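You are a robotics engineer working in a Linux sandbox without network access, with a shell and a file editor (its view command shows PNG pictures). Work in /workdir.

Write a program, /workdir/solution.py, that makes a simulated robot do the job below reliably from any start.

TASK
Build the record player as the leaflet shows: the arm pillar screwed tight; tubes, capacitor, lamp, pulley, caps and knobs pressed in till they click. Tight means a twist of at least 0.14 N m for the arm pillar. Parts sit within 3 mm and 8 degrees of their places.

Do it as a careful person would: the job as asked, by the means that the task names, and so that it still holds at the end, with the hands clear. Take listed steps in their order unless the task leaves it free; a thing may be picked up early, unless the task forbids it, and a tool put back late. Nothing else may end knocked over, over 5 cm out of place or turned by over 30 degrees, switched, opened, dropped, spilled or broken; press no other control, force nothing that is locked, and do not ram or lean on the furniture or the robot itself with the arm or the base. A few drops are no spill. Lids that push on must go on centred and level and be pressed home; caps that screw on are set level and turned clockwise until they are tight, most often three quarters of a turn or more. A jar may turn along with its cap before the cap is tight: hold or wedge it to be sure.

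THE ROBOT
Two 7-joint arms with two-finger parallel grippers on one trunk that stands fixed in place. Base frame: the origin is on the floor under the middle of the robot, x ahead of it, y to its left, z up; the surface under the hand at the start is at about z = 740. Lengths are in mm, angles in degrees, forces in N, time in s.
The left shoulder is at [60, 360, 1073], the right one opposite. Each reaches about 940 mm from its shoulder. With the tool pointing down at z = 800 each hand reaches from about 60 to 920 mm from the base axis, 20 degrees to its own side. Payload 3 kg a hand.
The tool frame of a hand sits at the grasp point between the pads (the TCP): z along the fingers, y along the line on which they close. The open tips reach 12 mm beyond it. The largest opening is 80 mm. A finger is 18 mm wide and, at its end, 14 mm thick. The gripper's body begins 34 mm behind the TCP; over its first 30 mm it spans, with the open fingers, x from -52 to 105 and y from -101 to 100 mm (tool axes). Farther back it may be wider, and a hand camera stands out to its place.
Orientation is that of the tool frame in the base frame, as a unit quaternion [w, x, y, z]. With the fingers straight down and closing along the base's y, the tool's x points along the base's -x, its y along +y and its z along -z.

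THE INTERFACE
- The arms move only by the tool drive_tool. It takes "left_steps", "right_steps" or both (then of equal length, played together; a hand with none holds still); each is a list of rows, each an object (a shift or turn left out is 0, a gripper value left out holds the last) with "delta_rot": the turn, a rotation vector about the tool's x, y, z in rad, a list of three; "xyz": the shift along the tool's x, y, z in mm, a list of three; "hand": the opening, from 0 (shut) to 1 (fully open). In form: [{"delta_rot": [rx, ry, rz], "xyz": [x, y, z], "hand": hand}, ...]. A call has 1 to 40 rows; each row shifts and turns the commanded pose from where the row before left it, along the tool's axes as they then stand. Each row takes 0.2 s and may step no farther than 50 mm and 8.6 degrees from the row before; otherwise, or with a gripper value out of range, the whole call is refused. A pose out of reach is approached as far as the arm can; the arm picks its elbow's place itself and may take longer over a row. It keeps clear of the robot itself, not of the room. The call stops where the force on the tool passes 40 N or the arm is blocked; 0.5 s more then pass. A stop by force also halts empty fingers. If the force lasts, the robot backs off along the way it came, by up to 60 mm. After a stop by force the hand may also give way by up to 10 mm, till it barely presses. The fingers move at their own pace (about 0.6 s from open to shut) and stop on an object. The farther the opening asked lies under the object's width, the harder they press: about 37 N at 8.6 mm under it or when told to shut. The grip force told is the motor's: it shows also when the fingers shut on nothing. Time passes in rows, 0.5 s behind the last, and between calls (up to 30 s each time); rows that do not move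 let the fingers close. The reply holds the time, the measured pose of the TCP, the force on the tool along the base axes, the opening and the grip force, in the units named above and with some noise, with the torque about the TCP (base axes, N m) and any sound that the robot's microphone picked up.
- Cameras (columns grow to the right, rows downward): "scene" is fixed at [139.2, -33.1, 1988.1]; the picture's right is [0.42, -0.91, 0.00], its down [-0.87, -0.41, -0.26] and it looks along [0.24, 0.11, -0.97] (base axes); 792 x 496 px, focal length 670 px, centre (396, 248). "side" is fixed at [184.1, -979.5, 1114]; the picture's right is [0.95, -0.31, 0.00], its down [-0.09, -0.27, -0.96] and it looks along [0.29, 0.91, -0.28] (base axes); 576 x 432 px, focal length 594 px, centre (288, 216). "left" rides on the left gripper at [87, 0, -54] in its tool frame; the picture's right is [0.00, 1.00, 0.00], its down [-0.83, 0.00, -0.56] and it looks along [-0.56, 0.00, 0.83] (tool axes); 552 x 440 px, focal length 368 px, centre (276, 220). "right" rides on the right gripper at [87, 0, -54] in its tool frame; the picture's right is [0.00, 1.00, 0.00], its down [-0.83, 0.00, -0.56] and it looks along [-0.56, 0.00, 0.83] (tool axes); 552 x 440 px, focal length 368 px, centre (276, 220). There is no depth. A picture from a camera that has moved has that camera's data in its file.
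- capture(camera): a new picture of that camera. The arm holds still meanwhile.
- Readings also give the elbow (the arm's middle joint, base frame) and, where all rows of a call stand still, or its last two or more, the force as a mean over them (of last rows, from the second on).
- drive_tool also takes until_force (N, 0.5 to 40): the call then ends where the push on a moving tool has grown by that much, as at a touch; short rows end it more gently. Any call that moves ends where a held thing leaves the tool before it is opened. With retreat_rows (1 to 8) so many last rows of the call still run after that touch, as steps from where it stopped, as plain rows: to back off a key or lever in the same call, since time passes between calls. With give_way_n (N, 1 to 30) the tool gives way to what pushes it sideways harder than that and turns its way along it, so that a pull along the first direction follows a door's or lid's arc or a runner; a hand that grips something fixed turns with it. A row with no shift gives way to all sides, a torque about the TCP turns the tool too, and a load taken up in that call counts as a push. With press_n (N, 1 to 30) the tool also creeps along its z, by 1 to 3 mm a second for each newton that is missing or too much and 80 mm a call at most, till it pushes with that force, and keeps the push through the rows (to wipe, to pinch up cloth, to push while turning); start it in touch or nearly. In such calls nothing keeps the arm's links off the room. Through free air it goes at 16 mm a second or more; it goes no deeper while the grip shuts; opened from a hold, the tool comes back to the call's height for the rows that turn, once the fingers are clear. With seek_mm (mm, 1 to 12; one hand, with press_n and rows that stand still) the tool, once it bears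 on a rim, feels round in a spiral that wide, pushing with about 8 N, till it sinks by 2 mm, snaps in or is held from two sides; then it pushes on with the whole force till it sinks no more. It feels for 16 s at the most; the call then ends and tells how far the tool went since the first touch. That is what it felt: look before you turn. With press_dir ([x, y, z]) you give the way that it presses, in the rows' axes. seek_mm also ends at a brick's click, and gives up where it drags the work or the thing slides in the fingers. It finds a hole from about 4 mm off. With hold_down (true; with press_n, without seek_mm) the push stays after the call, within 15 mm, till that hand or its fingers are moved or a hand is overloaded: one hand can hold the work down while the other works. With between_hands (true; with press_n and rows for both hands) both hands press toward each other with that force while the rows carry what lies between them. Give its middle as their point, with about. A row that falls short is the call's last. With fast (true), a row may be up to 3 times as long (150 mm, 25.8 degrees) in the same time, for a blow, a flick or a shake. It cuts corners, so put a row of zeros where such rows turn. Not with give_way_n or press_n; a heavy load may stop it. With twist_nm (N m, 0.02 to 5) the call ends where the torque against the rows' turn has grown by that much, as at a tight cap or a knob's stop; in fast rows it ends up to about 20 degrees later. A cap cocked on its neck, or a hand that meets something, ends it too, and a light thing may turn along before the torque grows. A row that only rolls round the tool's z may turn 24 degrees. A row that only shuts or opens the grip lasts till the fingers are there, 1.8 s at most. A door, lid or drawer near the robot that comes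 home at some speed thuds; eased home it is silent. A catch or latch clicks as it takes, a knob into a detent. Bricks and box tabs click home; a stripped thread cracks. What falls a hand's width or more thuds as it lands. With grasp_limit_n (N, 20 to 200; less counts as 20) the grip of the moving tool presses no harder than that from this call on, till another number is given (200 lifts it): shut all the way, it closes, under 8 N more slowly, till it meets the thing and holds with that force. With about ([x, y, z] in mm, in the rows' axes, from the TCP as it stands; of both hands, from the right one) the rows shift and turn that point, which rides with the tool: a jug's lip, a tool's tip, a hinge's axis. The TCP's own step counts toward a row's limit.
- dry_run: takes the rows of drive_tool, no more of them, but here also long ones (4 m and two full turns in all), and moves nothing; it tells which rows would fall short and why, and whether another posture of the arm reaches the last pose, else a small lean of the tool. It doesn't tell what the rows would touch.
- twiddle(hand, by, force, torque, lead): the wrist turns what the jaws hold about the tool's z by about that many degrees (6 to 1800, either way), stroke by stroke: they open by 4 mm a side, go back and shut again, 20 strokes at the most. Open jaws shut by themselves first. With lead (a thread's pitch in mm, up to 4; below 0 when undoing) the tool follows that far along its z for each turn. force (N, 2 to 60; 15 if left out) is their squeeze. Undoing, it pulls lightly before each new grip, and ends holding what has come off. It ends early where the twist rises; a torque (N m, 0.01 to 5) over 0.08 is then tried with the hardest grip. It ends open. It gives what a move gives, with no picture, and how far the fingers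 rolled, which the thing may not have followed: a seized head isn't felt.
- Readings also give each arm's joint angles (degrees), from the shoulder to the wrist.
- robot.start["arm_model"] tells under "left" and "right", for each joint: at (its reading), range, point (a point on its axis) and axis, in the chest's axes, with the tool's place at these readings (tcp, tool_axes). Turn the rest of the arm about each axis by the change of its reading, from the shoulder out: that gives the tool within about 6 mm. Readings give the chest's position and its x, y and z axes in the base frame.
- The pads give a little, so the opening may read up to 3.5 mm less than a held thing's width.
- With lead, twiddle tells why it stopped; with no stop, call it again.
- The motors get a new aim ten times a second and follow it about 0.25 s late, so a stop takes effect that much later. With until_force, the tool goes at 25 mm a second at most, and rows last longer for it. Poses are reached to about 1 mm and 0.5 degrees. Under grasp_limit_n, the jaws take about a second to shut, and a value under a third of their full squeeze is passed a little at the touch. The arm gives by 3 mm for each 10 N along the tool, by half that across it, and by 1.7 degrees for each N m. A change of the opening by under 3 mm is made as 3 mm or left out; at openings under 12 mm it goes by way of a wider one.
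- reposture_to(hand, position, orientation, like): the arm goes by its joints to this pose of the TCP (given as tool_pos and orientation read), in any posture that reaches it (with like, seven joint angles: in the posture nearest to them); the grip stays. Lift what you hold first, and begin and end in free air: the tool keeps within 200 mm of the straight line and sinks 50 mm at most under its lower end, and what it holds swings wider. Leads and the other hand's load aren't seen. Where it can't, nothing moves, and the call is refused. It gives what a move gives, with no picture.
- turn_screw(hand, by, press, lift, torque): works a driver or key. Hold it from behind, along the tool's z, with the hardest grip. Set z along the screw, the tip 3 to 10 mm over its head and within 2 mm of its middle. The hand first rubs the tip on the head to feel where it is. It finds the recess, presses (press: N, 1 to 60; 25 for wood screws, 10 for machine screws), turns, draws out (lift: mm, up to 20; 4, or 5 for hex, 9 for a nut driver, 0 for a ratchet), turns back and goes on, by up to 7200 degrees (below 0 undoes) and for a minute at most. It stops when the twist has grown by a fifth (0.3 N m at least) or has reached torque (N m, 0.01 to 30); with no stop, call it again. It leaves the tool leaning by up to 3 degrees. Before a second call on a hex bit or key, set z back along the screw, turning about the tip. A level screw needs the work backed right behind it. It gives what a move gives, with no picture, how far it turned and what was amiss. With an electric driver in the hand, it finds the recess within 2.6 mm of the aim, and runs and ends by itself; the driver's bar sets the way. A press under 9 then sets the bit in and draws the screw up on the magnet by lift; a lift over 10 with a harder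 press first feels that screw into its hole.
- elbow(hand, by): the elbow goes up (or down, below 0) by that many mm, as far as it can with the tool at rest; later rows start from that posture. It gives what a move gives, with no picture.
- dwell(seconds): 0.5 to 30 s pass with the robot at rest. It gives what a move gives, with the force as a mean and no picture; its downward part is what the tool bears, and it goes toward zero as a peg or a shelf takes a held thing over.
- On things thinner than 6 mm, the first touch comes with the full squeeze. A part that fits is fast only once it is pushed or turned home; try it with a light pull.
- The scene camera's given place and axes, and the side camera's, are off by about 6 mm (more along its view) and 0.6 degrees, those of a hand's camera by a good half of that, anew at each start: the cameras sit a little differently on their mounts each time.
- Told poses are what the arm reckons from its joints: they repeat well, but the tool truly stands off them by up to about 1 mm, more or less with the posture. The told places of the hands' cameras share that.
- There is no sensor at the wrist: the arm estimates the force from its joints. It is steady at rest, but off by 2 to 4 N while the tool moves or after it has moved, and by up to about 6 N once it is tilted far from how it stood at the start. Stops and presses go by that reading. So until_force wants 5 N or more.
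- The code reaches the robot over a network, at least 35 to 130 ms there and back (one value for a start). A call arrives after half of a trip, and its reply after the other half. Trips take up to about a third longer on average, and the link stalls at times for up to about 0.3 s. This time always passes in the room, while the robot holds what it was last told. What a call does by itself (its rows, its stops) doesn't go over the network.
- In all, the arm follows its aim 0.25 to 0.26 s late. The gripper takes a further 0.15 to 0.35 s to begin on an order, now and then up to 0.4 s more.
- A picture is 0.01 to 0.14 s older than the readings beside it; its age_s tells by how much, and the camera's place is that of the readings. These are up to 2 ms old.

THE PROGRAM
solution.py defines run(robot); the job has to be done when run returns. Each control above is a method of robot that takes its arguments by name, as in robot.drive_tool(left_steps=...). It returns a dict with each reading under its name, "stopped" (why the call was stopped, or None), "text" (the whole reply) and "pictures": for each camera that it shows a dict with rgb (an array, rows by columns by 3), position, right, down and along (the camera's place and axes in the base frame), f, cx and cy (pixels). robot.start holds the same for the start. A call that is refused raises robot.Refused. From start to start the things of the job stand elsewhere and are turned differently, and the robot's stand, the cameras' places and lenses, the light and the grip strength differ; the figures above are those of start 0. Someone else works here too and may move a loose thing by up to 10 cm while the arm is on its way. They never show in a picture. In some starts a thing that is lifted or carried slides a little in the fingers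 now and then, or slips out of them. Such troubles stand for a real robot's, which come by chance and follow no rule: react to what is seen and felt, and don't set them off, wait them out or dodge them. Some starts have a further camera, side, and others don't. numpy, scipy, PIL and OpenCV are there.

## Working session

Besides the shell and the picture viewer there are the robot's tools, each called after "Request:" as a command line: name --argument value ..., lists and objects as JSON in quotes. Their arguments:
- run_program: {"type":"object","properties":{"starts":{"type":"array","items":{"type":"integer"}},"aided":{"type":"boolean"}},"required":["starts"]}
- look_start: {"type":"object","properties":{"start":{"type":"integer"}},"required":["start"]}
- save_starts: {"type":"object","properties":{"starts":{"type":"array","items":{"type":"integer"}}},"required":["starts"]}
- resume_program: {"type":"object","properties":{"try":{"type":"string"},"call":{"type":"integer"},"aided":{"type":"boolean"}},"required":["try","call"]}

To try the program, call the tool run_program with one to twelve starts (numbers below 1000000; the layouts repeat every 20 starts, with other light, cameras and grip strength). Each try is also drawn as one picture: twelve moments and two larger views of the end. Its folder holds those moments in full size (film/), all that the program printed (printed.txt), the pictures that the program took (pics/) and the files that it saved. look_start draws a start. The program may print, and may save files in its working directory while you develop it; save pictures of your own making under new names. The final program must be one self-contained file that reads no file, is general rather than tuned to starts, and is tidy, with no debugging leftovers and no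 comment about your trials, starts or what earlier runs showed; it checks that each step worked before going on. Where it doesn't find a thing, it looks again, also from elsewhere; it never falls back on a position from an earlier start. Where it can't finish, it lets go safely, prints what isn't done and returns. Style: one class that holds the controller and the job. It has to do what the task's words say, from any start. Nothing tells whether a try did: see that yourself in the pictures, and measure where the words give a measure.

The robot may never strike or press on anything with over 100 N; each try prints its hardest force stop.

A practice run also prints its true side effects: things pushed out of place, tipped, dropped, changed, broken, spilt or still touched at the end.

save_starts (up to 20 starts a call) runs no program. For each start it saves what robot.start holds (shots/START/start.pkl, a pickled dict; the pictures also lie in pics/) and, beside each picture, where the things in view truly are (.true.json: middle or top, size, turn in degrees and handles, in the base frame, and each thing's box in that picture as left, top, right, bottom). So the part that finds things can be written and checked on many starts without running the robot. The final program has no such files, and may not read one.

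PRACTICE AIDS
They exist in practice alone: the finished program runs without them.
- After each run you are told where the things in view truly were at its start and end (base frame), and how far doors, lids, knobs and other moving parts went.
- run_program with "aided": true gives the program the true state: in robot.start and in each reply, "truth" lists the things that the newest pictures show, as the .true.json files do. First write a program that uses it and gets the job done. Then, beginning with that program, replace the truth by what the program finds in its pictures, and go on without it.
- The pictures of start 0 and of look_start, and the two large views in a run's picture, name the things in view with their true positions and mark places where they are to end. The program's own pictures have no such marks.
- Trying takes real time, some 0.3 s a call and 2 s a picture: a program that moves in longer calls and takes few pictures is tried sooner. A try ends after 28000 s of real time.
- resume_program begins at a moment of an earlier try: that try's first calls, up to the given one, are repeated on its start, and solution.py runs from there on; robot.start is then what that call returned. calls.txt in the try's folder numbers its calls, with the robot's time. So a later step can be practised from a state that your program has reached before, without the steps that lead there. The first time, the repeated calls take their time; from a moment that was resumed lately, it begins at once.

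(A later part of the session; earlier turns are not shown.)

```bash
cd /workdir; sed -n 1560,1850p solution.py
```

```text
            gaps = [np.linalg.norm(spot - other) for other in chosen if abs(spot[1] - other[1]) < 400]
            if len(gaps) < 4 and min(gaps, default=np.inf) > 100:
                chosen.append(spot)
        return chosen

    def rests(self, part, near, others, poses):
        """The part in each of the resting poses on each free spot."""
        spots = self.free_spots(part, near, others)
        return [Record(name=part.name, shape=part.shape, p=spot + height * UP, R=R, anyhow=True, step=None)
                for R, height in poses for spot in spots]

    def same_pose(self, part):
        """A part's axes as they are, and the height of its origin when it touches a level top like that."""
        R = self.ways(part)[0]
        return R, -(self.skin(part.shape, 2.0) @ R[2]).min()

    def plan_move(self, part, step):
        """A plan to the seat if there is a good one, else to a spot on the table from which it will go better."""
        others, goal = self.things(but=part), self.seat(step)
        goal.p = goal.p + (step.short or -1.5 * step.clicks) * UP
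        firm = [hold for hold in self.holds(part.name) if hold.firm]
        best = None if part.propped else self.plan([part, goal], firm, others)
        if not best and not self.plan([part], self.shifting_holds(part), others):
            return None
        worst = best.cost - RELAY if best else np.inf
        poses = [pose for pose in self.resting_poses(part.name) if pose[0][2, 2] > max(part.R[2, 2] - 0.2, -0.5)]
        for rest in self.rests(part, part.p, others, poses[:1] if best else poses) if worst > 4 else ():
            second = self.plan([rest, goal], firm, others, worst)
            if second:
                rest.R, rest.anyhow = second.ways[0], False
            if second or not best and rest.R[2, 2] > part.R[2, 2] + 0.5:
                rolls = not KINDS[part.name].symmetry and max(abs(part.R[2, 2]), abs(rest.R[2, 2])) < 0.2
                first = self.plan([part, rest], self.shifting_holds(part, rolls), others, worst - second.cost + SHAKY if second else np.inf)
                if first:
                    first.cost += RELAY + (second.cost if second else RELAY)
                    first.firm &= not part.propped
                    return first
        return best or self.plan_away(part, part.p)

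    def plan_away(self, part, place):
        """A plan to bring a part, as it lies, to a free spot away from a place; it has to be found anew there."""
        others, holds = self.things(but=part), self.shifting_holds(part)
        for rest in self.rests(part, part.p, others, [self.same_pose(part)]):
            plan = np.linalg.norm(rest.p - place) > 150 and self.plan([part, rest], holds, others)
            if plan:
                plan.cost, plan.firm = plan.cost + 3 * RELAY, False
                return plan
        return None

    def nudges(self, part, foot, heading):
        """Poses of the shut hand, about the foot of a part, from which its fingertips would push it toward a heading."""
        body, (way, aside, _) = self.skin(part.shape, 2.0) @ part.R.T + part.p - foot, turn("z", heading).T
        heights, offsets, groups = np.linspace(3, max(3, 0.65 * body[:, 2].max()), 3), np.array([0, -3, 3, -6, 6, -8.5, 8.5]), []
        for quarter, pitch, roll in product((0, 90, 180, 270), range(-30, 31, 5), (0, -10, 10, -18, 18, -25, 25)):
            R, places = turn("z", heading + quarter) @ turn("y", pitch) @ turn("x", roll) @ TOOL_DOWN, []
            tips = self.finger_skin(0.0, 0.0) @ R.T
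            for height in heights:
                p = (height - tips[:, 2].min()) * UP - TIP * R[:, 2] * [1, 1, 0]
                low = (tips + p)[tips[:, 2] + p[2] < body[:, 2].max() + 2]
                places += list(p + way * ((body @ way).min() - (low @ way).max() - 3) + np.outer(offsets, aside))
            if self.distance(foot + places[0] + self.hand_skin[::3] @ R.T, [part], 5.0).min() > 3:
                cost = np.add.outer([0.0, 0.3, 1.0], offsets ** 2 / 25).ravel() + (abs(pitch) + abs(roll)) / 24
                groups.append(Record(R=R, p=np.array(places), cost=cost, width=0.0, firm=False))
        return sorted(groups, key=lambda group: group.cost[0])

    def plan_nudge(self, part):
        """A plan to push a part that the hand can't take to the nearest place where it can."""
        others, body = self.things(but=part), self.skin(part.shape, 3.0) @ part.R.T + part.p
        foot = np.r_[self.middle(part)[:2], body[:, 2].min()]
        body, holds = body[body[:, 2] > foot[2] + 4], self.shifting_holds(part)
        headings = list(np.arange(0, 360, 30) + np.degrees(rotvec(self.deck.R)[2]))
        for length in (25, 50, 75, 100, 125, 175):
            for heading in list(headings):
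                shifts = np.outer(np.linspace(0, length, 1 + length // 25), turn("z", heading)[:, 0])
                room = self.distance(body + shifts[:, None], others, 3.0).min(1)
                borne = self.distance(foot + shifts - 3 * UP, others) < 0
                ends, plan = [Record(name="nudge", p=foot + shift, R=np.eye(3), step=None) for shift in shifts], None
                inland = self.distance(foot + shifts, self.surroundings, 40.0)
                if room.min() > room[0] - 1 and np.ptp(borne * 1) == 0 and inland.min() > inland[0] - 1:
                    plan = self.plan(ends, self.nudges(part, foot, heading), others)
                pushed = Record(name=part.name, p=part.p + 0.8 * shifts[-1], R=part.R)
                if not plan:
                    headings.remove(heading)
                elif self.plan([pushed], holds, others, 2.5 * SHAKY):
                    plan.part, plan.cost = part, plan.cost + 6 * RELAY
                    return plan
        return None

    def plan_clearing(self, part):
        """A plan to take away the nearest loose neighbour of a part that the hand can't get at."""
        gaps = [(self.distance(self.middle(part)[None], [other], 200.0)[0], other) for other in self.loose if other is not part]
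        plans = (self.plan_away(other, part.p) for gap, other in sorted(gaps, key=lambda item: item[0]) if gap < 130)
        return next(filter(None, plans), None)

    def seat(self, step):
        """The pose in which a step's part is to end."""
        base = next(thing for thing in [self.deck] + self.built if thing.name == step.on)
        return Record(name=step.name, shape=KINDS[step.name].shape, p=base.p + base.R @ step.place,
                      R=base.R @ turn("z", step.yaw), base=base, step=step, tight=False, fast=False, propped=False, conviction=0.0)

    # ------------------------------------------------------------------ taking and laying down

    def recheck(self, arm, part):
        """Looks at a part from the hand that is about to take it; tells whether it lies as was planned for."""
        view, others = self.look(arm), self.things(but=part)
        self.balance(view, self.things())
        found = [self.polish([view], part, others, least=0.15, freedom=(4, 4, 0.4, 0, 0, 8))]
        if found[0].sure < 0.55 and found[0].share < 0.8:
            self.balance(view, others)
            pose = max(self.resting_poses(part.name), key=lambda pose: pose[0][2] @ part.R[2])
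            found += self.candidates([view], part.name, [pose], others, 1)
        seen = max(found, key=lambda new: new.sure - np.linalg.norm(new.p - part.p) / 1000)
        if seen.sure < DOUBTFUL and seen.share < 0.75:
            self.forget(part)
            raise RuntimeError(f"the {part.name} isn't where it was")
        if part.name in CAPS + RINGS and seen.R[:, 2] @ part.R[:, 2] < 0:
            self.reverse(seen)
        if part.name in CAPS + RINGS and seen.R[:, 2] @ part.R[:, 2] > 0.97:
            seen.p, seen.R = part.p + self.middle(seen) - self.middle(part), part.R
        ways = self.ways(seen)
        seen.p, seen.R = np.r_[seen.p[:2], part.p[2] if seen is found[0] else seen.p[2]], ways[(ways * part.R).sum((1, 2)).argmax()]
        if part.name in CAPS and self.bore_fit([view], seen, others) < -0.3:
            self.reverse(seen)
        shift, angle = self.middle(seen) - self.middle(part), rotvec(seen.R @ part.R.T)
        part.p, part.R, part.conviction = seen.p, seen.R, seen.conviction
        return np.linalg.norm(shift) < 3.5 and np.degrees(np.linalg.norm(angle)) < 4

    def pick(self, part, plan):
        """Takes a part up; tells whether it did, or found that the part's pose calls for a new plan."""
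        arm, part.R = plan.arm, plan.ways[0]
        self.attempt = Record(arm=arm, p=part.p + part.R @ plan.p, R=part.R @ plan.R)
        self.travel(arm, plan.hovers[0])
        self.set_opening(arm, plan.width + 2 * plan.gaps[0], grasp_limit_n=200)
        for _ in range(2):
            if not self.recheck(arm, part):
                self.withdraw(arm, self.attempt.p[2])
                return False
            p, R = part.p + part.R @ plan.p, part.R @ plan.R
            self.approach(arm, p + NEAR * UP, R)
        self.aim(arm, p + NEAR * UP, R)
        if self.lower(arm, p, R) > 1.5:
            raise RuntimeError(f"the fingers met something beside the {part.name}")
        self.pause(arm, 2)
        load = Record(name=part.name, shape=part.shape, p=(part.p - arm.p) @ arm.R, R=plan.R.T)
        load.p[1] = (-plan.p @ plan.R)[1]
        self.set_opening(arm, 0)
        if not (-3.5 < arm.width - plan.width < 2.5 if plan.firm else arm.width > 3):
            self.set_opening(arm, plan.width + 2 * plan.gaps[0])
            self.forget(part)
            self.ghosts.append(part)
            raise RuntimeError(f"the fingers didn't close on the {part.name}")
        arm.load, load.width, load.gap = load, arm.width, plan.gaps[-1]
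        self.forget(part)
        return True

    def withdraw(self, arm, level):
        """Brings the hand back to its waiting height above a level."""
        if arm.p[2] < level + HOVER - 5:
            self.rise(arm, level + HOVER - arm.p[2])

    @staticmethod
    def carried(arm):
        """The load in the base frame."""
        return Record(name=arm.load.name, shape=arm.load.shape, p=arm.p + arm.R @ arm.load.p, R=arm.R @ arm.load.R,
                      propped=False, conviction=0.0)

    @staticmethod
    def carrying(arm, goal, height):
        """The tool's pose that has the load at a height above the goal."""
        R = goal.R @ arm.load.R.T
        return goal.p + height * UP - R @ arm.load.p, R

    def release(self, arm):
        """Lets go of the load and takes the hand up."""
        load, arm.load = arm.load, None
        self.set_opening(arm, load.width + 2 * load.gap + 1)
        self.rise(arm, HOVER)

    def put_down(self, plan):
        """Lays the load on a free spot of the table."""
        arm, rest = plan.arm, copy(plan.ends[-1])
        rest.R, arm.load.gap = plan.ways[-1], plan.gaps[-1]
        self.attempt = Record(arm=arm, p=rest.p + rest.R @ plan.p, R=rest.R @ plan.R)
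        self.carry(arm, *self.carrying(arm, rest, 0), plan.hovers[-1])
        short = self.lower(arm, *self.carrying(arm, rest, -1.5), 6)
        if plan.firm and short < 5:
            self.loose.append(self.carried(arm))
            self.loose[-1].p[2], self.loose[-1].R = rest.p[2], rest.R
        else:
            self.mishap = rest.p
        self.release(arm)

    def nudge(self, plan):
        """Pushes a part along with the shut fingertips; it has to be found anew afterward."""
        arm, (start, *_, end) = plan.arm, plan.ends
        self.attempt = Record(arm=arm, p=start.p + plan.p, R=plan.R)
        self.travel(arm, plan.hovers[0])
        self.set_opening(arm, 0)
        self.approach(arm, self.attempt.p + NEAR * UP, plan.R)
        self.aim(arm, self.attempt.p + NEAR * UP, plan.R)
        if self.lower(arm, self.attempt.p, plan.R) > 1.5:
            raise RuntimeError(f"the fingers met something beside the {plan.part.name}")
        self.forget(plan.part)
        self.mishap = end.p
        self.approach(arm, end.p + plan.p, plan.R)
        self.rise(arm, HOVER)

    def set_aside(self, arm):
        """Lays down a load that can't go on to its seat; from just above the table if the fingers are in the way."""
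        load, others = arm.load, self.things()
        poses = sorted(self.resting_poses(load.name), key=lambda pose: -pose[0][2, 2]) + [self.same_pose(self.carried(arm))]
        for lift in (0, 3, 10):
            hold = Record(R=load.R.T, p=-load.p[None] @ load.R, cost=np.zeros(1), width=load.width, firm=not lift)
            for rest in self.rests(load, arm.p, others, [(R, height + lift) for R, height in poses]):
                plan = self.plan([rest], [hold], others, arms=[arm])
                if plan and not self.blame(arm, (rest.p + plan.ways[0] @ plan.p)[None], (plan.ways[0] @ plan.R)[None]):
                    return self.put_down(plan)
        raise RuntimeError(f"there is nowhere to lay down the {load.name}")

    # ------------------------------------------------------------------ seating

    def see_seat(self, arm, view, seat):
        """Measures where the seat lies for this hand in this posture."""
        base = copy(seat.base)
        others = self.things(but=seat.base) + ([self.carried(arm)] if arm.load else [])
        share = self.fit([view], base, others, (1, 1, 0.2, 0, 0, 0 if seat.base is self.deck else 1), (6, 4, 3, 2, 1.5))
        if share > 0.4:
            seat.p = base.p + base.R @ seat.step.place

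    def press(self, arm, force, calm, rows=10, **more):
        """Pushes straight down, yielding to what pushes the tool sideways more than it did in free air."""
        aside = (arm.force - calm) * [1, 1, 0]
        shift = unit(aside) * np.clip(0.15 * (np.linalg.norm(aside) - 3), 0, 1.5)
        steps = [{"xyz": (shift @ arm.R).tolist()}] + [{"xyz": [0, 0, 0]}] * (rows - 1)
        self.drive(arm, steps, press_n=force, press_dir=(-arm.R[2]).tolist(), **more)

    def bear_down(self, arm, floor, step, calm):
        """Pushes ever harder till the part clicks, or the tool is down at the floor, or it sinks no more; then eases off."""
        force, most = 12, 12 if step.screws or step.on != "chassis" else 30
        for _ in range(16):
            if self.clicked() or arm.p[2] < floor + (-4.0 if step.clicks else 0.7):
                break
            before = arm.p[2]
            self.press(arm, force, calm)
            sunk = before - arm.p[2]
            if force >= most and sunk < 0.3:
                break
            if sunk < 5:
                force = min(force + 6, most)
        self.drive(arm, [{"xyz": (GIVE * ((arm.force - calm) @ arm.R)).tolist()}, {"xyz": [0, 0, 0]}])

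    def clicked(self):
        """Whether the part has been heard to snap in, and not to pop out again."""
        return self.heard.rfind("snap") > self.heard.rfind("pop")

    def insert(self, plan):
        """Brings the load onto its pin or into its socket, presses it down and lets it go."""
        arm, step = plan.arm, plan.ends[-1].step
        seat = self.seat(step)
        seat.R = plan.ways[-1]
        self.attempt = Record(arm=arm, p=seat.p + seat.R @ plan.p, R=seat.R @ plan.R)
        self.carry(arm, *self.carrying(arm, seat, step.lead + 14), plan.hovers[-1])
        self.approach(arm, *self.carrying(arm, seat, step.lead + 14))
        self.see_seat(arm, self.look(arm), seat)
        self.aim(arm, *self.carrying(arm, seat, step.lead + 4))
        calm, floor, self.heard = arm.force, self.carrying(arm, seat, 0)[0][2], ""
        self.built.append(self.seat(step))
        for height, stride in ((step.lead - 6, GENTLE), (5, CAUTIOUS), (-2, GENTLE)):
            height = max(height, step.short or -2)
            if arm.p[2] > floor + height + 0.5:
                reply = self.glide(arm, *self.carrying(arm, seat, height), stride, until_force=8)
                if reply["stopped"]:
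                    break
        if arm.p[2] > floor + max(0.6 * step.lead, step.lead - 5, step.short + 1.5):
            if seat.base is self.deck:
                self.press(arm, 12, arm.force, 1, seek_mm=3)
            if arm.p[2] > floor + step.lead - 1.5 and not self.clicked():
                self.built.pop()
                raise RuntimeError(f"the {step.name} stands on the rim of its seat")
        if not step.short:
            self.bear_down(arm, floor, step, calm)
        self.release(arm)

    def inspect(self, seat):
        """The part that should be on a seat, as it is seen from two sides, or failing that from two others."""
        others, found = self.things(but=seat), []
        poses = [(height, 0) for height in np.arange(0, seat.step.lead + 2, 3)]
        swings = [(height, swing) for height in (0, 3) for swing in np.arange(-70, 70, 1.5) if KINDS[seat.name].symmetry == 1]
        for distance, slant, yaw in ((190, 40, None), (240, 15, 45)):
            views = self.look_twice(self.middle(seat), distance, slant, yaw)
            for view in views:
```

```bash
cd /workdir; sed -n 1850,2110p solution.py
```

```text
            for view in views:
                deck = copy(self.deck)
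                if self.fit([view], deck, self.things(but=self.deck), (1, 1, 1, 0, 0, 0), (4, 3, 2)) > 0.4:
                    view.p = view.p + self.deck.p - deck.p
                self.balance(view, others)
            for height, swing in poses:
                part = copy(seat)
                part.p, part.R = seat.p + height * UP, turn("z", swing) @ seat.R
                found.append(self.judge(views, part, others, (4, 3, 2, 2), (1.5, 1.5, 2, 2, 2, 2), 0.15))
            seen, poses = max(found, key=lambda part: part.sure + part.share / 2), poses + swings
            if seen.share > THERE + 0.06:
                break
        around = rotvec(seen.R @ seat.R.T) * [1, 1, bool(KINDS[seat.name].symmetry)]
        shift = self.middle(seen) - self.middle(seat)
        seen.height, seen.aside, seen.askew = shift[2], np.hypot(*shift[:2]), np.degrees(np.linalg.norm(around))
        return seen

    def come_down_on(self, seat, height, opening):
        """Brings an upright hand to just above a height over a seat; gives the arm and the tool's pose at that height."""
        p, others = seat.p + height * UP, self.things(but=seat)
        relief, R = self.relief(p, others), turn("z", np.arange(0, 360, 10.0)[:, None]) @ TOOL_DOWN
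        crowding, places = np.concatenate([self.crowding(relief, p[None], way, opening, 0.0) for way in R]), np.tile(p, (len(R), 1))
        found = []
        for arm in self.arms:
            q, cost = self.postures(arm, places, R)
            above, reached = self.inverse(arm, places + HOVER * UP, R, q, 10)
            cost += crowding + self.strain(arm, above) + self.blame(arm, places, R)
            cost[~reached | (self.arm_gaps(arm, q, others) < 8)] = np.inf
            found.append((cost.min(), arm, above[cost.argmin()], R[cost.argmin()]))
        cost, arm, q, R = min(found, key=lambda item: item[0])
        if not np.isfinite(cost):
            raise RuntimeError(f"the hand can't come down on the {seat.name}")
        self.attempt = Record(arm=arm, p=p, R=R)
        self.travel(arm, q)
        self.set_opening(arm, opening)
        self.approach(arm, p + 45 * UP, R)
        here = copy(seat)
        self.see_seat(arm, self.look(arm), here)
        return arm, here.p + height * UP, R

    def push_home(self, seat, height):
        """Presses with the fingertips on the top of a part that stands this high above its place."""
        top = max(solid.high[2] for solid in seat.shape if (solid.low[:2] < 15).all() and (solid.high[:2] > -15).all())
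        arm, p, R = self.come_down_on(seat, height + top + TIP, 12.5 if seat.step.lead > top else 0.0)
        self.approach(arm, p + 8 * UP, R)
        self.aim(arm, p + 6 * UP, R)
        calm = arm.force
        self.lower(arm, p - 2 * UP, R)
        self.bear_down(arm, p[2] - height, seat.step, calm)
        self.rise(arm, HOVER + height)

    def tighten(self, seat):
        """Turns the pillar down on its stud till the twist is reached; one that has seized early is undone first."""
        arm, p, R = self.come_down_on(seat, seat.shape[1].z1, 40.0)
        self.aim(arm, p + 40 * UP, R)
        if self.lower(arm, p, R) > 1.5:
            raise RuntimeError(f"the fingers met something beside the {seat.name}")
        if seat.tight:
            self.command("twiddle", hand=arm.side, by=-720, force=30, lead=-THREAD)
        for _ in range(3):
            reply = self.command("twiddle", hand=arm.side, by=900, force=30, torque=TWIST, lead=THREAD)
            seat.tight = "rose to the torque" in reply["text"]
            if seat.tight:
                break
        self.rise(arm, HOVER)

    def make_fast(self, seat):
        """Sees to it that a part which was let go on its seat has clicked, is tight or is seen to be down."""
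        step, before = seat.step, np.inf
        if step.screws and not seat.tight:
            self.tighten(seat)
        for _ in range(4):
            if step.clicks and self.clicked():
                return
            seen = self.inspect(seat)
            there, down = seen.share > THERE or seat.tight, seen.height < step.slack
            stuck = not down and not step.screws and seen.height > before - 1
            if not there or stuck or seen.aside > 2.7 or seen.askew > 6:
                self.built = [other for other in self.built if other is not seat]
                self.loose += [seen] * there
                raise RuntimeError(f"the {step.name} isn't on its seat")
            if down and not step.clicks and seat.tight == step.screws:
                seat.p, seat.R = np.r_[seen.p[:2], seat.p[2]], turn("z", np.degrees(rotvec(seen.R @ seat.R.T)[2])) @ seat.R
                return
            before = seen.height
            if step.screws:
                self.tighten(seat)
            else:
                self.push_home(seat, seen.height)
        if not (step.clicks and self.clicked()):
            self.doubts.append(f"the {step.name} is in its place, but hasn't been felt or heard to go fully home")

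    # ------------------------------------------------------------------ the job

    def get_bearings(self):
        """Finds the chassis, the leaflet and all the parts, and sets the cameras right."""
        self.park()
        for shift in (0, 60, -60):
            views = self.survey(shift)
            self.deck = self.find_deck(views) or self.deck
            self.leaflet = self.deck and self.find_leaflet(views)
            if self.leaflet:
                break
        if not self.deck:
            raise RuntimeError("the chassis isn't to be seen")
        self.surroundings = [Record(shape=SURROUNDINGS, p=self.deck.p, R=self.deck.R)]
        self.calibrate()
        for view in views:
            self.mount(view)
        self.leaflet = self.find_leaflet(views) or self.leaflet
        views = self.scan()
        if self.leaflet:
            self.fit(views, self.leaflet, [self.deck], (3, 3, 0.5, 0, 1, 1), (4, 3, 2), self.heading(self.leaflet))
            self.surroundings.append(Record(shape=LEAFLET_FOOT, p=self.leaflet.p, R=self.heading(self.leaflet)))
        self.examine(views, fallen=False)
        self.search(self.missing())

    def examine(self, views, fallen=True):
        """Takes stock by these pictures; looks more closely at what they newly show but not clearly, and at the ends of fallen caps."""
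        known = list(self.loose)
        self.take_stock(views, fallen, FAINT)
        for part in [part for part in self.loose if all(part is not old for old in known)]:
            sides = [(15, None)] if part.sure < CLEAR else []
            if fallen and part.name in CAPS and (sides or abs(part.R[2, 2]) < 0.9):
                sides += [(46, 0), (46, 180)]
            closer = [view for slant, yaw in sides for view in self.look_twice(self.middle(part), 220, slant, yaw)]
            if closer:
                self.forget(part)
                self.take_stock(closer, fallen, DOUBTFUL)

    def search(self, names):
        """Looks over the whole table from one side after another, till none of these parts is missing."""
        for yaw, slant in ((70, 24), (-70, 24), (0, 0), (0, 34)):
            if any(name in self.missing() for name in names):
                self.examine(self.scan(yaw, slant))

    def follow_deck(self, views):
        """Takes note of it if the chassis has been pushed aside, with all that is built on it."""
        found, old = [], copy(self.deck)
        for x, y, yaw in [(0, 0, 0)] + list(product((-30, -15, 0, 15, 30), (-30, -15, 0, 15, 30), (-6, 0, 6))):
            deck = Record(shape=DECK, p=old.p + [x, y, 0], R=turn("z", yaw) @ old.R)
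            found.append((self.fit(views, deck, self.built + self.loose, (6, 6, 0, 0, 0, 2), (14, 10, 6, 4, 3, 2)), deck))
            if found[0][0] > 0.55:
                break
        share, deck = max(found, key=lambda item: item[0])
        change = deck.R @ old.R.T
        if share > 0.5 and np.linalg.norm(deck.p - old.p) + 120 * np.linalg.norm(rotvec(change)) > 2:
            for thing in [self.deck] + self.built:
                thing.p, thing.R = deck.p + change @ (thing.p - old.p), change @ thing.R

    def recover(self):
        """Frees the hands after a mishap, and sees how things lie round it and on the chassis."""
        self.clear_hands()
        views = self.look_twice(self.mishap, 280, 15)
        overhead = self.look_twice(self.deck.p, 330, 15)
        self.follow_deck(overhead)
        self.examine(views + overhead)
        for distance, yaw in ((240, 135), (340, -135)):
            if self.missing():
                self.examine(self.look_twice(self.mishap, distance, 25, yaw))
        for seat in self.built:
            if seat.name == "tone arm" and self.distance(self.mishap[None], [seat], 200.0)[0] < 150:
                seat.fast = False
        self.mishap = None

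    def choose(self, step):
        """The plan that best brings a step on: its part to the seat, or to a handier spot, or a neighbour out of its way."""
        parts = [part for part in self.loose if part.name == step.name]
        plans = list(filter(None, [self.plan_move(part, step) for part in parts]))
        plans = plans or list(filter(None, map(self.plan_nudge, parts))) or list(filter(None, map(self.plan_clearing, parts)))
        if not plans:
            self.mishap = self.middle(parts[0])
            self.forget(parts[0])
            self.ghosts.append(parts[0])
            raise RuntimeError(f"there is no way to take the {step.name}")
        return min(plans, key=lambda plan: plan.cost)

    def clear_hands(self):
        """Takes the hands up from wherever they are, and lays down what they hold."""
        for arm in self.arms:
            if self.path_gaps(arm, arm.q[None], self.other(arm).q)[0] < 40 and arm.p[2] < self.table + 250:
                self.rise(arm, HOVER)
            if arm.load:
                self.set_aside(arm)

    def steps_left(self):
        return [step for step in STEPS if not any(seat.step is step and seat.fast for seat in self.built)]

    def seated(self, step):
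        return next((seat for seat in self.built if seat.step is step), None)

    def find(self, step):
        """Tells whether a step's part is known or can be found: lying about, or fallen onto its very seat."""
        if not self.seated(step) and all(part.name != step.name for part in self.loose):
            if self.inspect(self.seat(step)).share > THERE + 0.06:
                self.built.append(self.seat(step))
            else:
                self.search([step.name])
        return self.seated(step) or any(part.name == step.name for part in self.loose)

    def advance(self, step):
        """Brings a step on by one move of a part."""
        if not self.seated(step):
            plan = self.choose(step)
            if plan.ends[0].name == "nudge":
                return self.nudge(plan)
            if not self.pick(plan.ends[0], plan):
                return
            if not plan.ends[-1].step:
                return self.put_down(plan)
            self.insert(plan)
        self.make_fast(self.seated(step))
        self.seated(step).fast, self.heard = True, ""

    def assemble(self):
        """Does the leaflet's steps in their order; after a mishap it sees how things lie, and tries another way."""
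        tries = Counter()
        while self.steps_left():
            step, self.attempt = self.steps_left()[0], None
            tries[id(step)] += 1
            if tries[id(step)] > TRIES:
                raise RuntimeError(f"the {step.name} won't go into its place")
            try:
                if self.mishap is not None:
                    self.recover()
                elif self.find(step):
                    self.advance(step)
                else:
                    break
            except self.troubles as trouble:
                print(f"{step.name}: {trouble}")
                self.failures += [self.attempt] * bool(self.attempt)
                tries[id(step)] += 0 if self.attempt else 5
                if self.mishap is None:
                    self.mishap = (self.attempt or self.seat(step)).p
        if self.steps_left():
            raise RuntimeError(f"the {step.name} isn't to be found")

    def build(self):
        """Does the whole job, and tells how it ended."""
        try:
            self.get_bearings()
            self.assemble()
        except self.troubles as trouble:
            self.doubts.append(f"{trouble}; not fitted: {', '.join(step.name for step in self.steps_left())}")
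        try:
            self.clear_hands()
            self.park()
        except self.troubles as trouble:
            self.doubts.append(f"the hands couldn't be taken away: {trouble}")
        for doubt in self.doubts:
            print("Not done:", doubt)
        if not self.doubts:
            print(f"All {len(STEPS)} parts are fitted; the arm pillar was tightened to {TWIST} N m.")


def run(robot):
    RecordPlayerBuilder(robot).build()
```

```bash
cd /workdir; cat > dev/t.py <<'EOF'
import ast,re,collections
s=open('/workdir/solution.py').read()
t=ast.parse(s)
words=collections.Counter(re.findall(r'[A-Za-z_]\w*',s))
defs=set()
for n in ast.walk(t):
    if isinstance(n,(ast.FunctionDef,ast.ClassDef)): defs.add(n.name)
    if isinstance(n,ast.Name) and isinstance(n.ctx,ast.Store): defs.add(n.id)
    if isinstance(n,ast.Attribute) and isinstance(n.ctx,ast.Store): defs.add(n.attr)
    if isinstance(n,ast.alias): defs.add(n.asname or n.name)
    if isinstance(n,ast.keyword) and n.arg: defs.add(n.arg)
print('once:',sorted(d for d in defs if words[d]<2))
# unused locals
for f in ast.walk(t):
    if isinstance(f,ast.FunctionDef):
        st={n.id for n in ast.walk(f) if isinstance(n,ast.Name) and isinstance(n.ctx,ast.Store)}|{a.arg for a in f.args.args}
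        ld={n.id for n in ast.walk(f) if isinstance(n,ast.Name) and isinstance(n.ctx,ast.Load)}
        u=st-ld-{'_','self'}
        if u: print(f.name,u)
print([w for w in ('open(','truth','pickle','#D','TODO','imwrite','sleep') if w in s], max(map(len,s.splitlines())), s.count('\nclass '))
EOF
python dev/t.py; cp solution.py dev/final_029.py
```

```text
once: ['__init__', 'args', 'borderMode', 'borderType', 'constraints', 'endpoint', 'grasp_limit_n', 'integrality', 'interpolation', 'iterations', 'loss', 'press_dir', 'press_n', 'run', 'seek_mm', 'ub']
[] 140 1
```

Request:
run_program --starts '[400,402,406,409,410,418]'

```text
start 400: the program ran to its end; ended at 1965 s after 1163 calls; force stops 0; side effects: none; picture: runs/029_start400/film.png
truly, at the start (base frame, mm): idler wheel middle [317.0, 572.0, 745.0], turned -54.0 degrees; platter bearing middle [353.0, 457.0, 750.0], turned -75.0 degrees; platter middle [630.0, 482.0, 760.0], turned 54.0 degrees; output transformer middle [434.0, -296.0, 760.0], turned 157.0 degrees; arm rest middle [645.0, -321.0, 762.0], turned -128.0 degrees; tone arm middle [575.0, -212.0, 753.0], turned -92.0 degrees; counterweight middle [624.0, -410.0, 747.0], turned 156.0 degrees; spindle cap middle [409.0, 346.0, 748.0], turned 93.0 degrees; amplifier tube middle [408.0, 563.0, 755.0], turned 145.0 degrees; amplifier tube middle [306.0, 213.0, 755.0], turned -56.0 degrees; capacitor middle [367.0, -182.0, 756.0], turned 159.0 degrees; pilot lamp middle [428.0, -117.0, 749.0], turned 23.0 degrees; arm pillar middle [486.0, -425.0, 753.0], turned -137.0 degrees; pivot cap middle [533.0, -321.0, 748.0], turned 133.0 degrees; control knob middle [351.0, -123.0, 749.0], turned -47.0 degrees; control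 knob middle [289.0, 11.0, 749.0], turned 171.0 degrees
truly, at the end (base frame, mm): idler wheel middle [451.0, 108.0, 811.0], turned 146.0 degrees; platter bearing middle [451.0, 168.0, 812.0], turned -153.0 degrees; platter middle [451.0, 168.0, 827.0], turned 14.0 degrees; output transformer middle [567.0, 72.0, 822.0], turned 90.0 degrees; arm rest middle [425.0, -23.0, 824.0], turned -90.0 degrees; tone arm middle [478.0, -22.0, 851.0], turned -90.0 degrees; counterweight middle [578.0, -22.0, 854.0], turned -63.0 degrees; spindle cap middle [451.0, 168.0, 855.0], turned -46.0 degrees; amplifier tube middle [571.0, 190.0, 839.0], turned 59.0 degrees; amplifier tube middle [571.0, 240.0, 839.0], turned 32.0 degrees; capacitor middle [571.0, 136.0, 830.0], turned -50.0 degrees; pilot lamp middle [511.0, 40.0, 814.0], turned 77.0 degrees; arm pillar middle [537.0, -22.0, 832.0], turned -17.0 degrees; pivot cap middle [537.0, -22.0, 859.0], turned 172.0 degrees; control knob middle [419.0, 40.0, 811.0], turned -15.0 degrees; control knob middle [375.0, 40.0, 811.0], turned -138.0 degrees
All 18 parts are fitted; the arm pillar was tightened to 0.25 N m.

start 402: the program ran to its end; ended at 1961 s after 1131 calls; force stops 0; side effects: none; picture: runs/029_start402/film.png
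truly, at the start (base frame, mm): idler wheel middle [362.0, 374.0, 745.0], turned 28.0 degrees; platter bearing middle [441.0, 338.0, 750.0], turned 77.0 degrees; platter middle [687.0, 493.0, 760.0], turned 67.0 degrees; output transformer middle [834.0, -166.0, 760.0], turned 136.0 degrees; arm rest middle [513.0, -264.0, 762.0], turned 127.0 degrees; tone arm middle [543.0, -138.0, 753.0], turned -89.0 degrees; counterweight middle [760.0, -257.0, 747.0], turned 76.0 degrees; motor pulley middle [455.0, 489.0, 749.0], turned -44.0 degrees; spindle cap middle [753.0, 139.0, 748.0], turned 50.0 degrees; amplifier tube middle [490.0, 415.0, 755.0], turned 133.0 degrees; amplifier tube middle [448.0, 614.0, 755.0], turned -95.0 degrees; capacitor middle [716.0, -147.0, 756.0], turned 127.0 degrees; pilot lamp middle [404.0, -186.0, 749.0], turned 96.0 degrees; arm pillar middle [351.0, -282.0, 753.0], turned 143.0 degrees; pivot cap middle [569.0, -196.0, 748.0], turned -164.0 degrees; control knob middle [722.0, -329.0, 749.0], turned -20.0 degrees
truly, at the end (base frame, mm): platter middle [550.0, 168.0, 827.0], turned 35.0 degrees; output transformer middle [667.0, 72.0, 822.0], turned 90.0 degrees; arm rest middle [525.0, -22.0, 824.0], turned 90.0 degrees; tone arm middle [577.0, -21.0, 851.0], turned -90.0 degrees; counterweight middle [676.0, -22.0, 854.0], turned 50.0 degrees; spindle cap middle [551.0, 168.0, 855.0], turned 32.0 degrees; amplifier tube middle [671.0, 240.0, 839.0], turned 50.0 degrees; amplifier tube middle [671.0, 190.0, 839.0], turned 42.0 degrees; capacitor middle [670.0, 136.0, 831.0], turned -74.0 degrees; pilot lamp middle [611.0, 40.0, 814.0], turned -29.0 degrees; arm pillar middle [637.0, -22.0, 832.0], turned -105.0 degrees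; pivot cap middle [637.0, -22.0, 859.0], turned -113.0 degrees; control knob middle [519.0, 40.0, 811.0], turned 5.0 degrees; control knob middle [475.0, 40.0, 811.0], turned -178.0 degrees; speed knob middle [565.0, 40.0, 811.0], turned 14.0 degrees
All 18 parts are fitted; the arm pillar was tightened to 0.25 N m.

start 406: the program ran to its end; ended at 1916 s after 1136 calls; force stops 0; side effects: none; picture: runs/029_start406/film.png
truly, at the start (base frame, mm): idler wheel middle [432.0, 309.0, 745.0], turned 166.0 degrees; platter bearing middle [321.0, 301.0, 750.0], turned -179.0 degrees; platter middle [589.0, 502.0, 760.0], turned 83.0 degrees; output transformer middle [529.0, -371.0, 760.0], turned 81.0 degrees; arm rest middle [725.0, -159.0, 762.0], turned -70.0 degrees; tone arm middle [435.0, -206.0, 753.0], turned -92.0 degrees; counterweight middle [522.0, -436.0, 747.0], turned 158.0 degrees; motor pulley middle [559.0, 297.0, 749.0], turned 11.0 degrees; spindle cap middle [561.0, 356.0, 748.0], turned 52.0 degrees; amplifier tube middle [418.0, 515.0, 755.0], turned 136.0 degrees; amplifier tube middle [337.0, 160.0, 755.0], turned 176.0 degrees; capacitor middle [698.0, -255.0, 756.0], turned -165.0 degrees; pilot lamp middle [363.0, -346.0, 749.0], turned 89.0 degrees; arm pillar middle [778.0, -224.0, 753.0], turned 60.0 degrees; pivot cap middle [365.0, -78.0, 748.0], turned -114.0 degrees; control knob middle [362.0, 13.0, 749.0], turned -151.0 degrees
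truly, at the end (base frame, mm): idler wheel middle [501.0, 57.0, 811.0], turned 76.0 degrees; platter bearing middle [501.0, 118.0, 812.0], turned 115.0 degrees; platter middle [501.0, 119.0, 827.0], turned 42.0 degrees; output transformer middle [617.0, 22.0, 822.0], turned 90.0 degrees; arm rest middle [475.0, -72.0, 824.0], turned 90.0 degrees; tone arm middle [528.0, -71.0, 851.0], turned -90.0 degrees; counterweight middle [627.0, -72.0, 854.0], turned -153.0 degrees; spindle cap middle [501.0, 118.0, 855.0], turned 12.0 degrees; amplifier tube middle [621.0, 140.0, 839.0], turned 50.0 degrees; amplifier tube middle [621.0, 190.0, 839.0], turned 50.0 degrees; capacitor middle [621.0, 87.0, 830.0], turned -60.0 degrees; pilot lamp middle [561.0, -10.0, 814.0], turned -30.0 degrees; arm pillar middle [587.0, -72.0, 832.0], turned -57.0 degrees; pivot cap middle [587.0, -72.0, 859.0], turned 37.0 degrees; control knob middle [425.0, -10.0, 811.0], turned 89.0 degrees; control knob middle [469.0, -10.0, 811.0], turned -153.0 degrees
All 18 parts are fitted; the arm pillar was tightened to 0.25 N m.

start 409: the program ran to its end; ended at 1859 s after 1095 calls; force stops 0; side effects: none; picture: runs/029_start409/film.png
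truly, at the start (base frame, mm): idler wheel middle [564.0, 187.0, 745.0], turned -140.0 degrees; platter bearing middle [586.0, 317.0, 750.0], turned 22.0 degrees; platter middle [801.0, 296.0, 760.0], turned -172.0 degrees; output transformer middle [727.0, -379.0, 760.0], turned 138.0 degrees; arm rest middle [460.0, -351.0, 762.0], turned 139.0 degrees; tone arm middle [782.0, -293.0, 753.0], turned -91.0 degrees; counterweight middle [629.0, -271.0, 747.0], turned 155.0 degrees; motor pulley middle [576.0, 398.0, 749.0], turned -173.0 degrees; spindle cap middle [485.0, 271.0, 748.0], turned -44.0 degrees; amplifier tube middle [491.0, 104.0, 755.0], turned 139.0 degrees; amplifier tube middle [652.0, 408.0, 755.0], turned -125.0 degrees; capacitor middle [803.0, -428.0, 756.0], turned -86.0 degrees; pilot lamp middle [623.0, -362.0, 749.0], turned -15.0 degrees; arm pillar middle [864.0, -492.0, 753.0], turned 141.0 degrees; pivot cap middle [500.0, -174.0, 748.0], turned -125.0 degrees; control knob middle [527.0, -299.0, 749.0], turned 61.0 degrees
truly, at the end (base frame, mm): idler wheel middle [651.0, -42.0, 811.0], turned 170.0 degrees; platter bearing middle [651.0, 18.0, 812.0], turned 103.0 degrees; platter middle [650.0, 18.0, 827.0], turned 178.0 degrees; output transformer middle [767.0, -78.0, 822.0], turned -90.0 degrees; arm rest middle [624.0, -172.0, 824.0], turned 90.0 degrees; tone arm middle [677.0, -172.0, 851.0], turned -90.0 degrees; counterweight middle [776.0, -173.0, 854.0], turned 65.0 degrees; motor pulley middle [672.0, -22.0, 811.0], turned 95.0 degrees; spindle cap middle [651.0, 18.0, 855.0], turned -64.0 degrees; amplifier tube middle [771.0, 90.0, 839.0], turned 150.0 degrees; amplifier tube middle [771.0, 40.0, 839.0],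 turned 80.0 degrees; capacitor middle [770.0, -16.0, 831.0], turned -90.0 degrees; pilot lamp middle [711.0, -110.0, 814.0], turned -130.0 degrees; arm pillar middle [737.0, -172.0, 832.0], turned -87.0 degrees; pivot cap middle [737.0, -172.0, 859.0], turned 164.0 degrees; control knob middle [575.0, -110.0, 811.0], turned 81.0 degrees
All 18 parts are fitted; the arm pillar was tightened to 0.25 N m.

start 410: the program ran to its end; ended at 2224 s after 1266 calls; force stops 0; side effects: none; picture: runs/029_start410/film.png
truly, at the start (base frame, mm): idler wheel middle [549.0, 189.0, 745.0], turned -90.0 degrees; platter bearing middle [477.0, 111.0, 750.0], turned -156.0 degrees; platter middle [748.0, 372.0, 760.0], turned -74.0 degrees; output transformer middle [841.0, -409.0, 760.0], turned -79.0 degrees; arm rest middle [734.0, -454.0, 762.0], turned 31.0 degrees; tone arm middle [773.0, -326.0, 753.0], turned 98.0 degrees; counterweight middle [729.0, -249.0, 747.0], turned 5.0 degrees; motor pulley middle [547.0, 441.0, 749.0], turned -121.0 degrees; spindle cap middle [854.0, 137.0, 748.0], turned -111.0 degrees; amplifier tube middle [475.0, 36.0, 755.0], turned 92.0 degrees; amplifier tube middle [545.0, 352.0, 755.0], turned 57.0 degrees; capacitor middle [503.0, -453.0, 756.0], turned 143.0 degrees; pilot lamp middle [859.0, -80.0, 749.0], turned 49.0 degrees; arm pillar middle [492.0, -165.0, 753.0], turned 51.0 degrees; pivot cap middle [809.0, -249.0, 748.0], turned 175.0 degrees; control knob middle [713.0, -532.0, 749.0], turned -119.0 degrees
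truly, at the end (base frame, mm): idler wheel middle [651.0, -43.0, 811.0], turned -111.0 degrees; platter bearing middle [651.0, 18.0, 812.0], turned -126.0 degrees; platter middle [652.0, 18.0, 827.0], turned -115.0 degrees; output transformer middle [767.0, -79.0, 822.0], turned -90.0 degrees; arm rest middle [625.0, -172.0, 824.0], turned 90.0 degrees; tone arm middle [678.0, -172.0, 851.0], turned -90.0 degrees; counterweight middle [776.0, -172.0, 854.0], turned -115.0 degrees; motor pulley middle [672.0, -22.0, 811.0], turned 151.0 degrees; spindle cap middle [651.0, 18.0, 855.0], turned 8.0 degrees; amplifier tube middle [771.0, 90.0, 839.0], turned 128.0 degrees; amplifier tube middle [771.0, 40.0, 839.0], turned 80.0 degrees; capacitor middle [771.0, -16.0, 831.0], turned -78.0 degrees; pilot lamp middle [711.0, -110.0, 814.0], turned -84.0 degrees; arm pillar middle [737.0, -172.0, 832.0], turned -51.0 degrees; pivot cap middle [737.0, -172.0, 859.0], turned -118.0 degrees; control knob middle [575.0, -110.0, 811.0], turned -89.0 degrees
All 18 parts are fitted; the arm pillar was tightened to 0.25 N m.

start 418: the program ran to its end; ended at 1928 s after 1122 calls; force stops 1, the hardest at 40 N; side effects: none; picture: runs/029_start418/film.png
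truly, at the start (base frame, mm): idler wheel middle [430.0, 342.0, 745.0], turned 144.0 degrees; platter bearing middle [419.0, 208.0, 750.0], turned -45.0 degrees; platter middle [656.0, 298.0, 760.0], turned -65.0 degrees; output transformer middle [631.0, -526.0, 760.0], turned 27.0 degrees; arm rest middle [631.0, -606.0, 762.0], turned 161.0 degrees; tone arm middle [496.0, -337.0, 753.0], turned -99.0 degrees; counterweight middle [634.0, -431.0, 747.0], turned -33.0 degrees; motor pulley middle [358.0, 195.0, 749.0], turned -110.0 degrees; spindle cap middle [366.0, -36.0, 748.0], turned 97.0 degrees; amplifier tube middle [489.0, 154.0, 755.0], turned -95.0 degrees; amplifier tube middle [335.0, 310.0, 755.0], turned -84.0 degrees; capacitor middle [501.0, -526.0, 756.0], turned -86.0 degrees; pilot lamp middle [443.0, -410.0, 749.0], turned 92.0 degrees; arm pillar middle [689.0, -325.0, 753.0], turned 32.0 degrees; pivot cap middle [359.0, -167.0, 748.0], turned 55.0 degrees; control knob middle [424.0, -608.0, 749.0], turned -58.0 degrees
truly, at the end (base frame, mm): idler wheel middle [501.0, -93.0, 811.0], turned 4.0 degrees; platter bearing middle [501.0, -32.0, 812.0], turned -106.0 degrees; platter middle [501.0, -32.0, 827.0], turned -115.0 degrees; output transformer middle [617.0, -128.0, 822.0], turned 90.0 degrees; arm rest middle [475.0, -222.0, 824.0], turned -90.0 degrees; tone arm middle [528.0, -221.0, 851.0], turned -90.0 degrees; counterweight middle [627.0, -222.0, 854.0], turned -14.0 degrees; motor pulley middle [522.0, -72.0, 811.0], turned 136.0 degrees; spindle cap middle [501.0, -32.0, 855.0], turned -153.0 degrees; amplifier tube middle [621.0, 40.0, 839.0], turned 50.0 degrees; amplifier tube middle [621.0, -10.0, 839.0],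 turned 40.0 degrees; capacitor middle [621.0, -65.0, 831.0], turned -29.0 degrees; pilot lamp middle [561.0, -160.0, 814.0], turned -136.0 degrees; arm pillar middle [587.0, -222.0, 832.0], turned -51.0 degrees; pivot cap middle [587.0, -222.0, 859.0], turned 64.0 degrees; control knob middle [425.0, -160.0, 811.0], turned 12.0 degrees
pulley: the pulley isn't where it was
All 18 parts are fitted; the arm pillar was tightened to 0.25 N m.
```

```bash
cd /workdir; ls runs/029_start418; cat runs/029_start418/printed.txt; head -5 runs/029_start418/calls.txt | cut -c1-300; grep -n -i -E "force|stop" runs/029_start418/calls.txt | grep -v -i "until_force" | cut -c1-260 | head -20
```

```text
calls.txt
film
film.png
pics
printed.txt
solution.py
pulley: the pulley isn't where it was
All 18 parts are fitted; the arm pillar was tightened to 0.25 N m.
1 1.9 s reposture_to
2 4.3 s reposture_to
3 6.3 s reposture_to
4 7.3 s drive_tool
5 7.4 s capture
```

View /workdir/runs/029_start418/film.png

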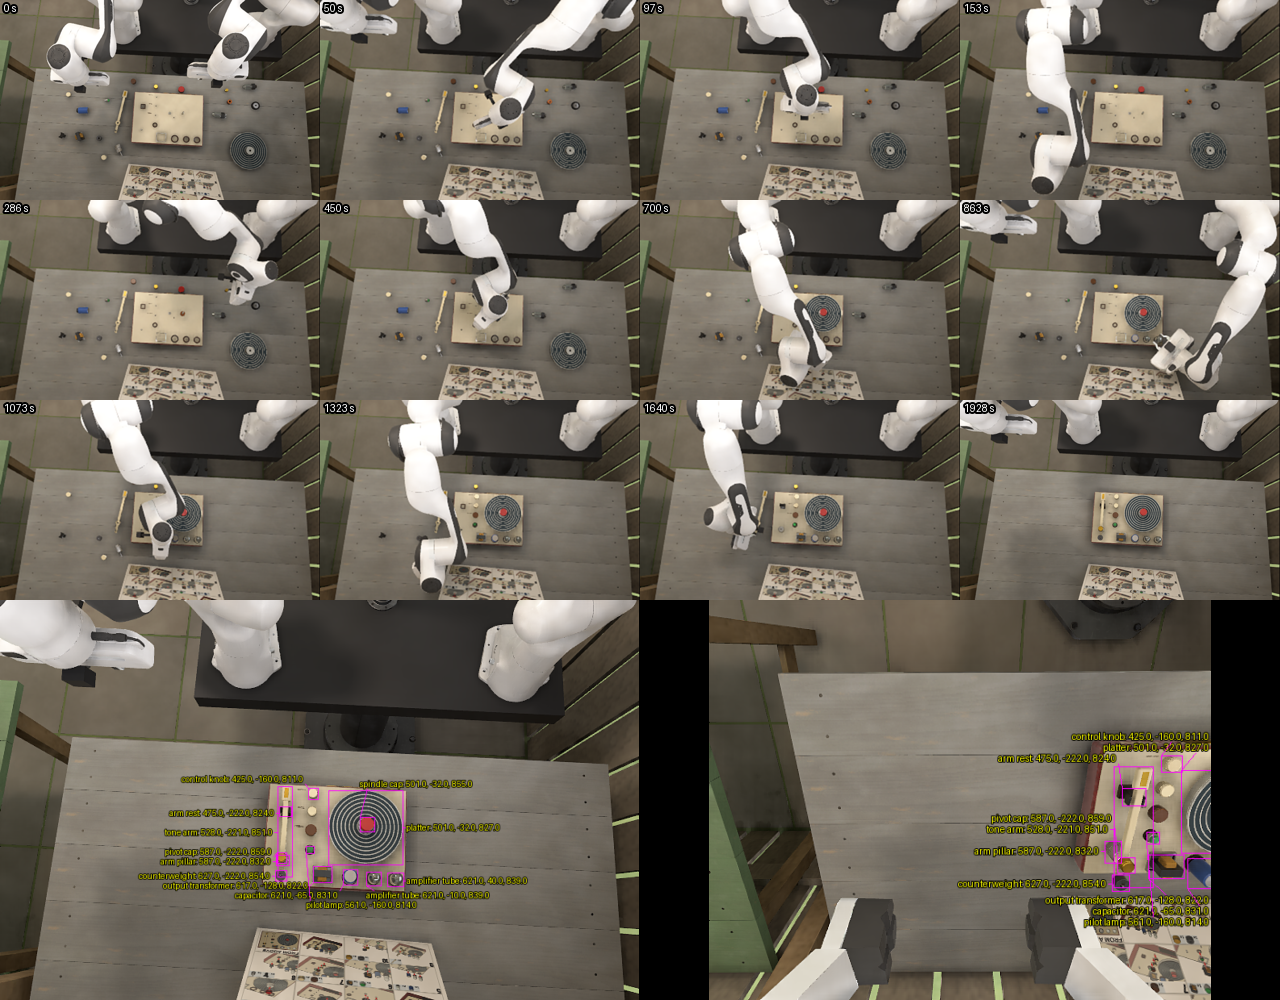

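```bash
cd /workdir; awk '{ $1=""; $2=""; $3=""; print }' runs/029_start418/calls.txt | sort | uniq -c | sort -rn | head; cmp solution.py dev/final_029.py && echo same
```

```text
    809    drive_tool
    191    reposture_to
    120    capture
      2    twiddle
same
```

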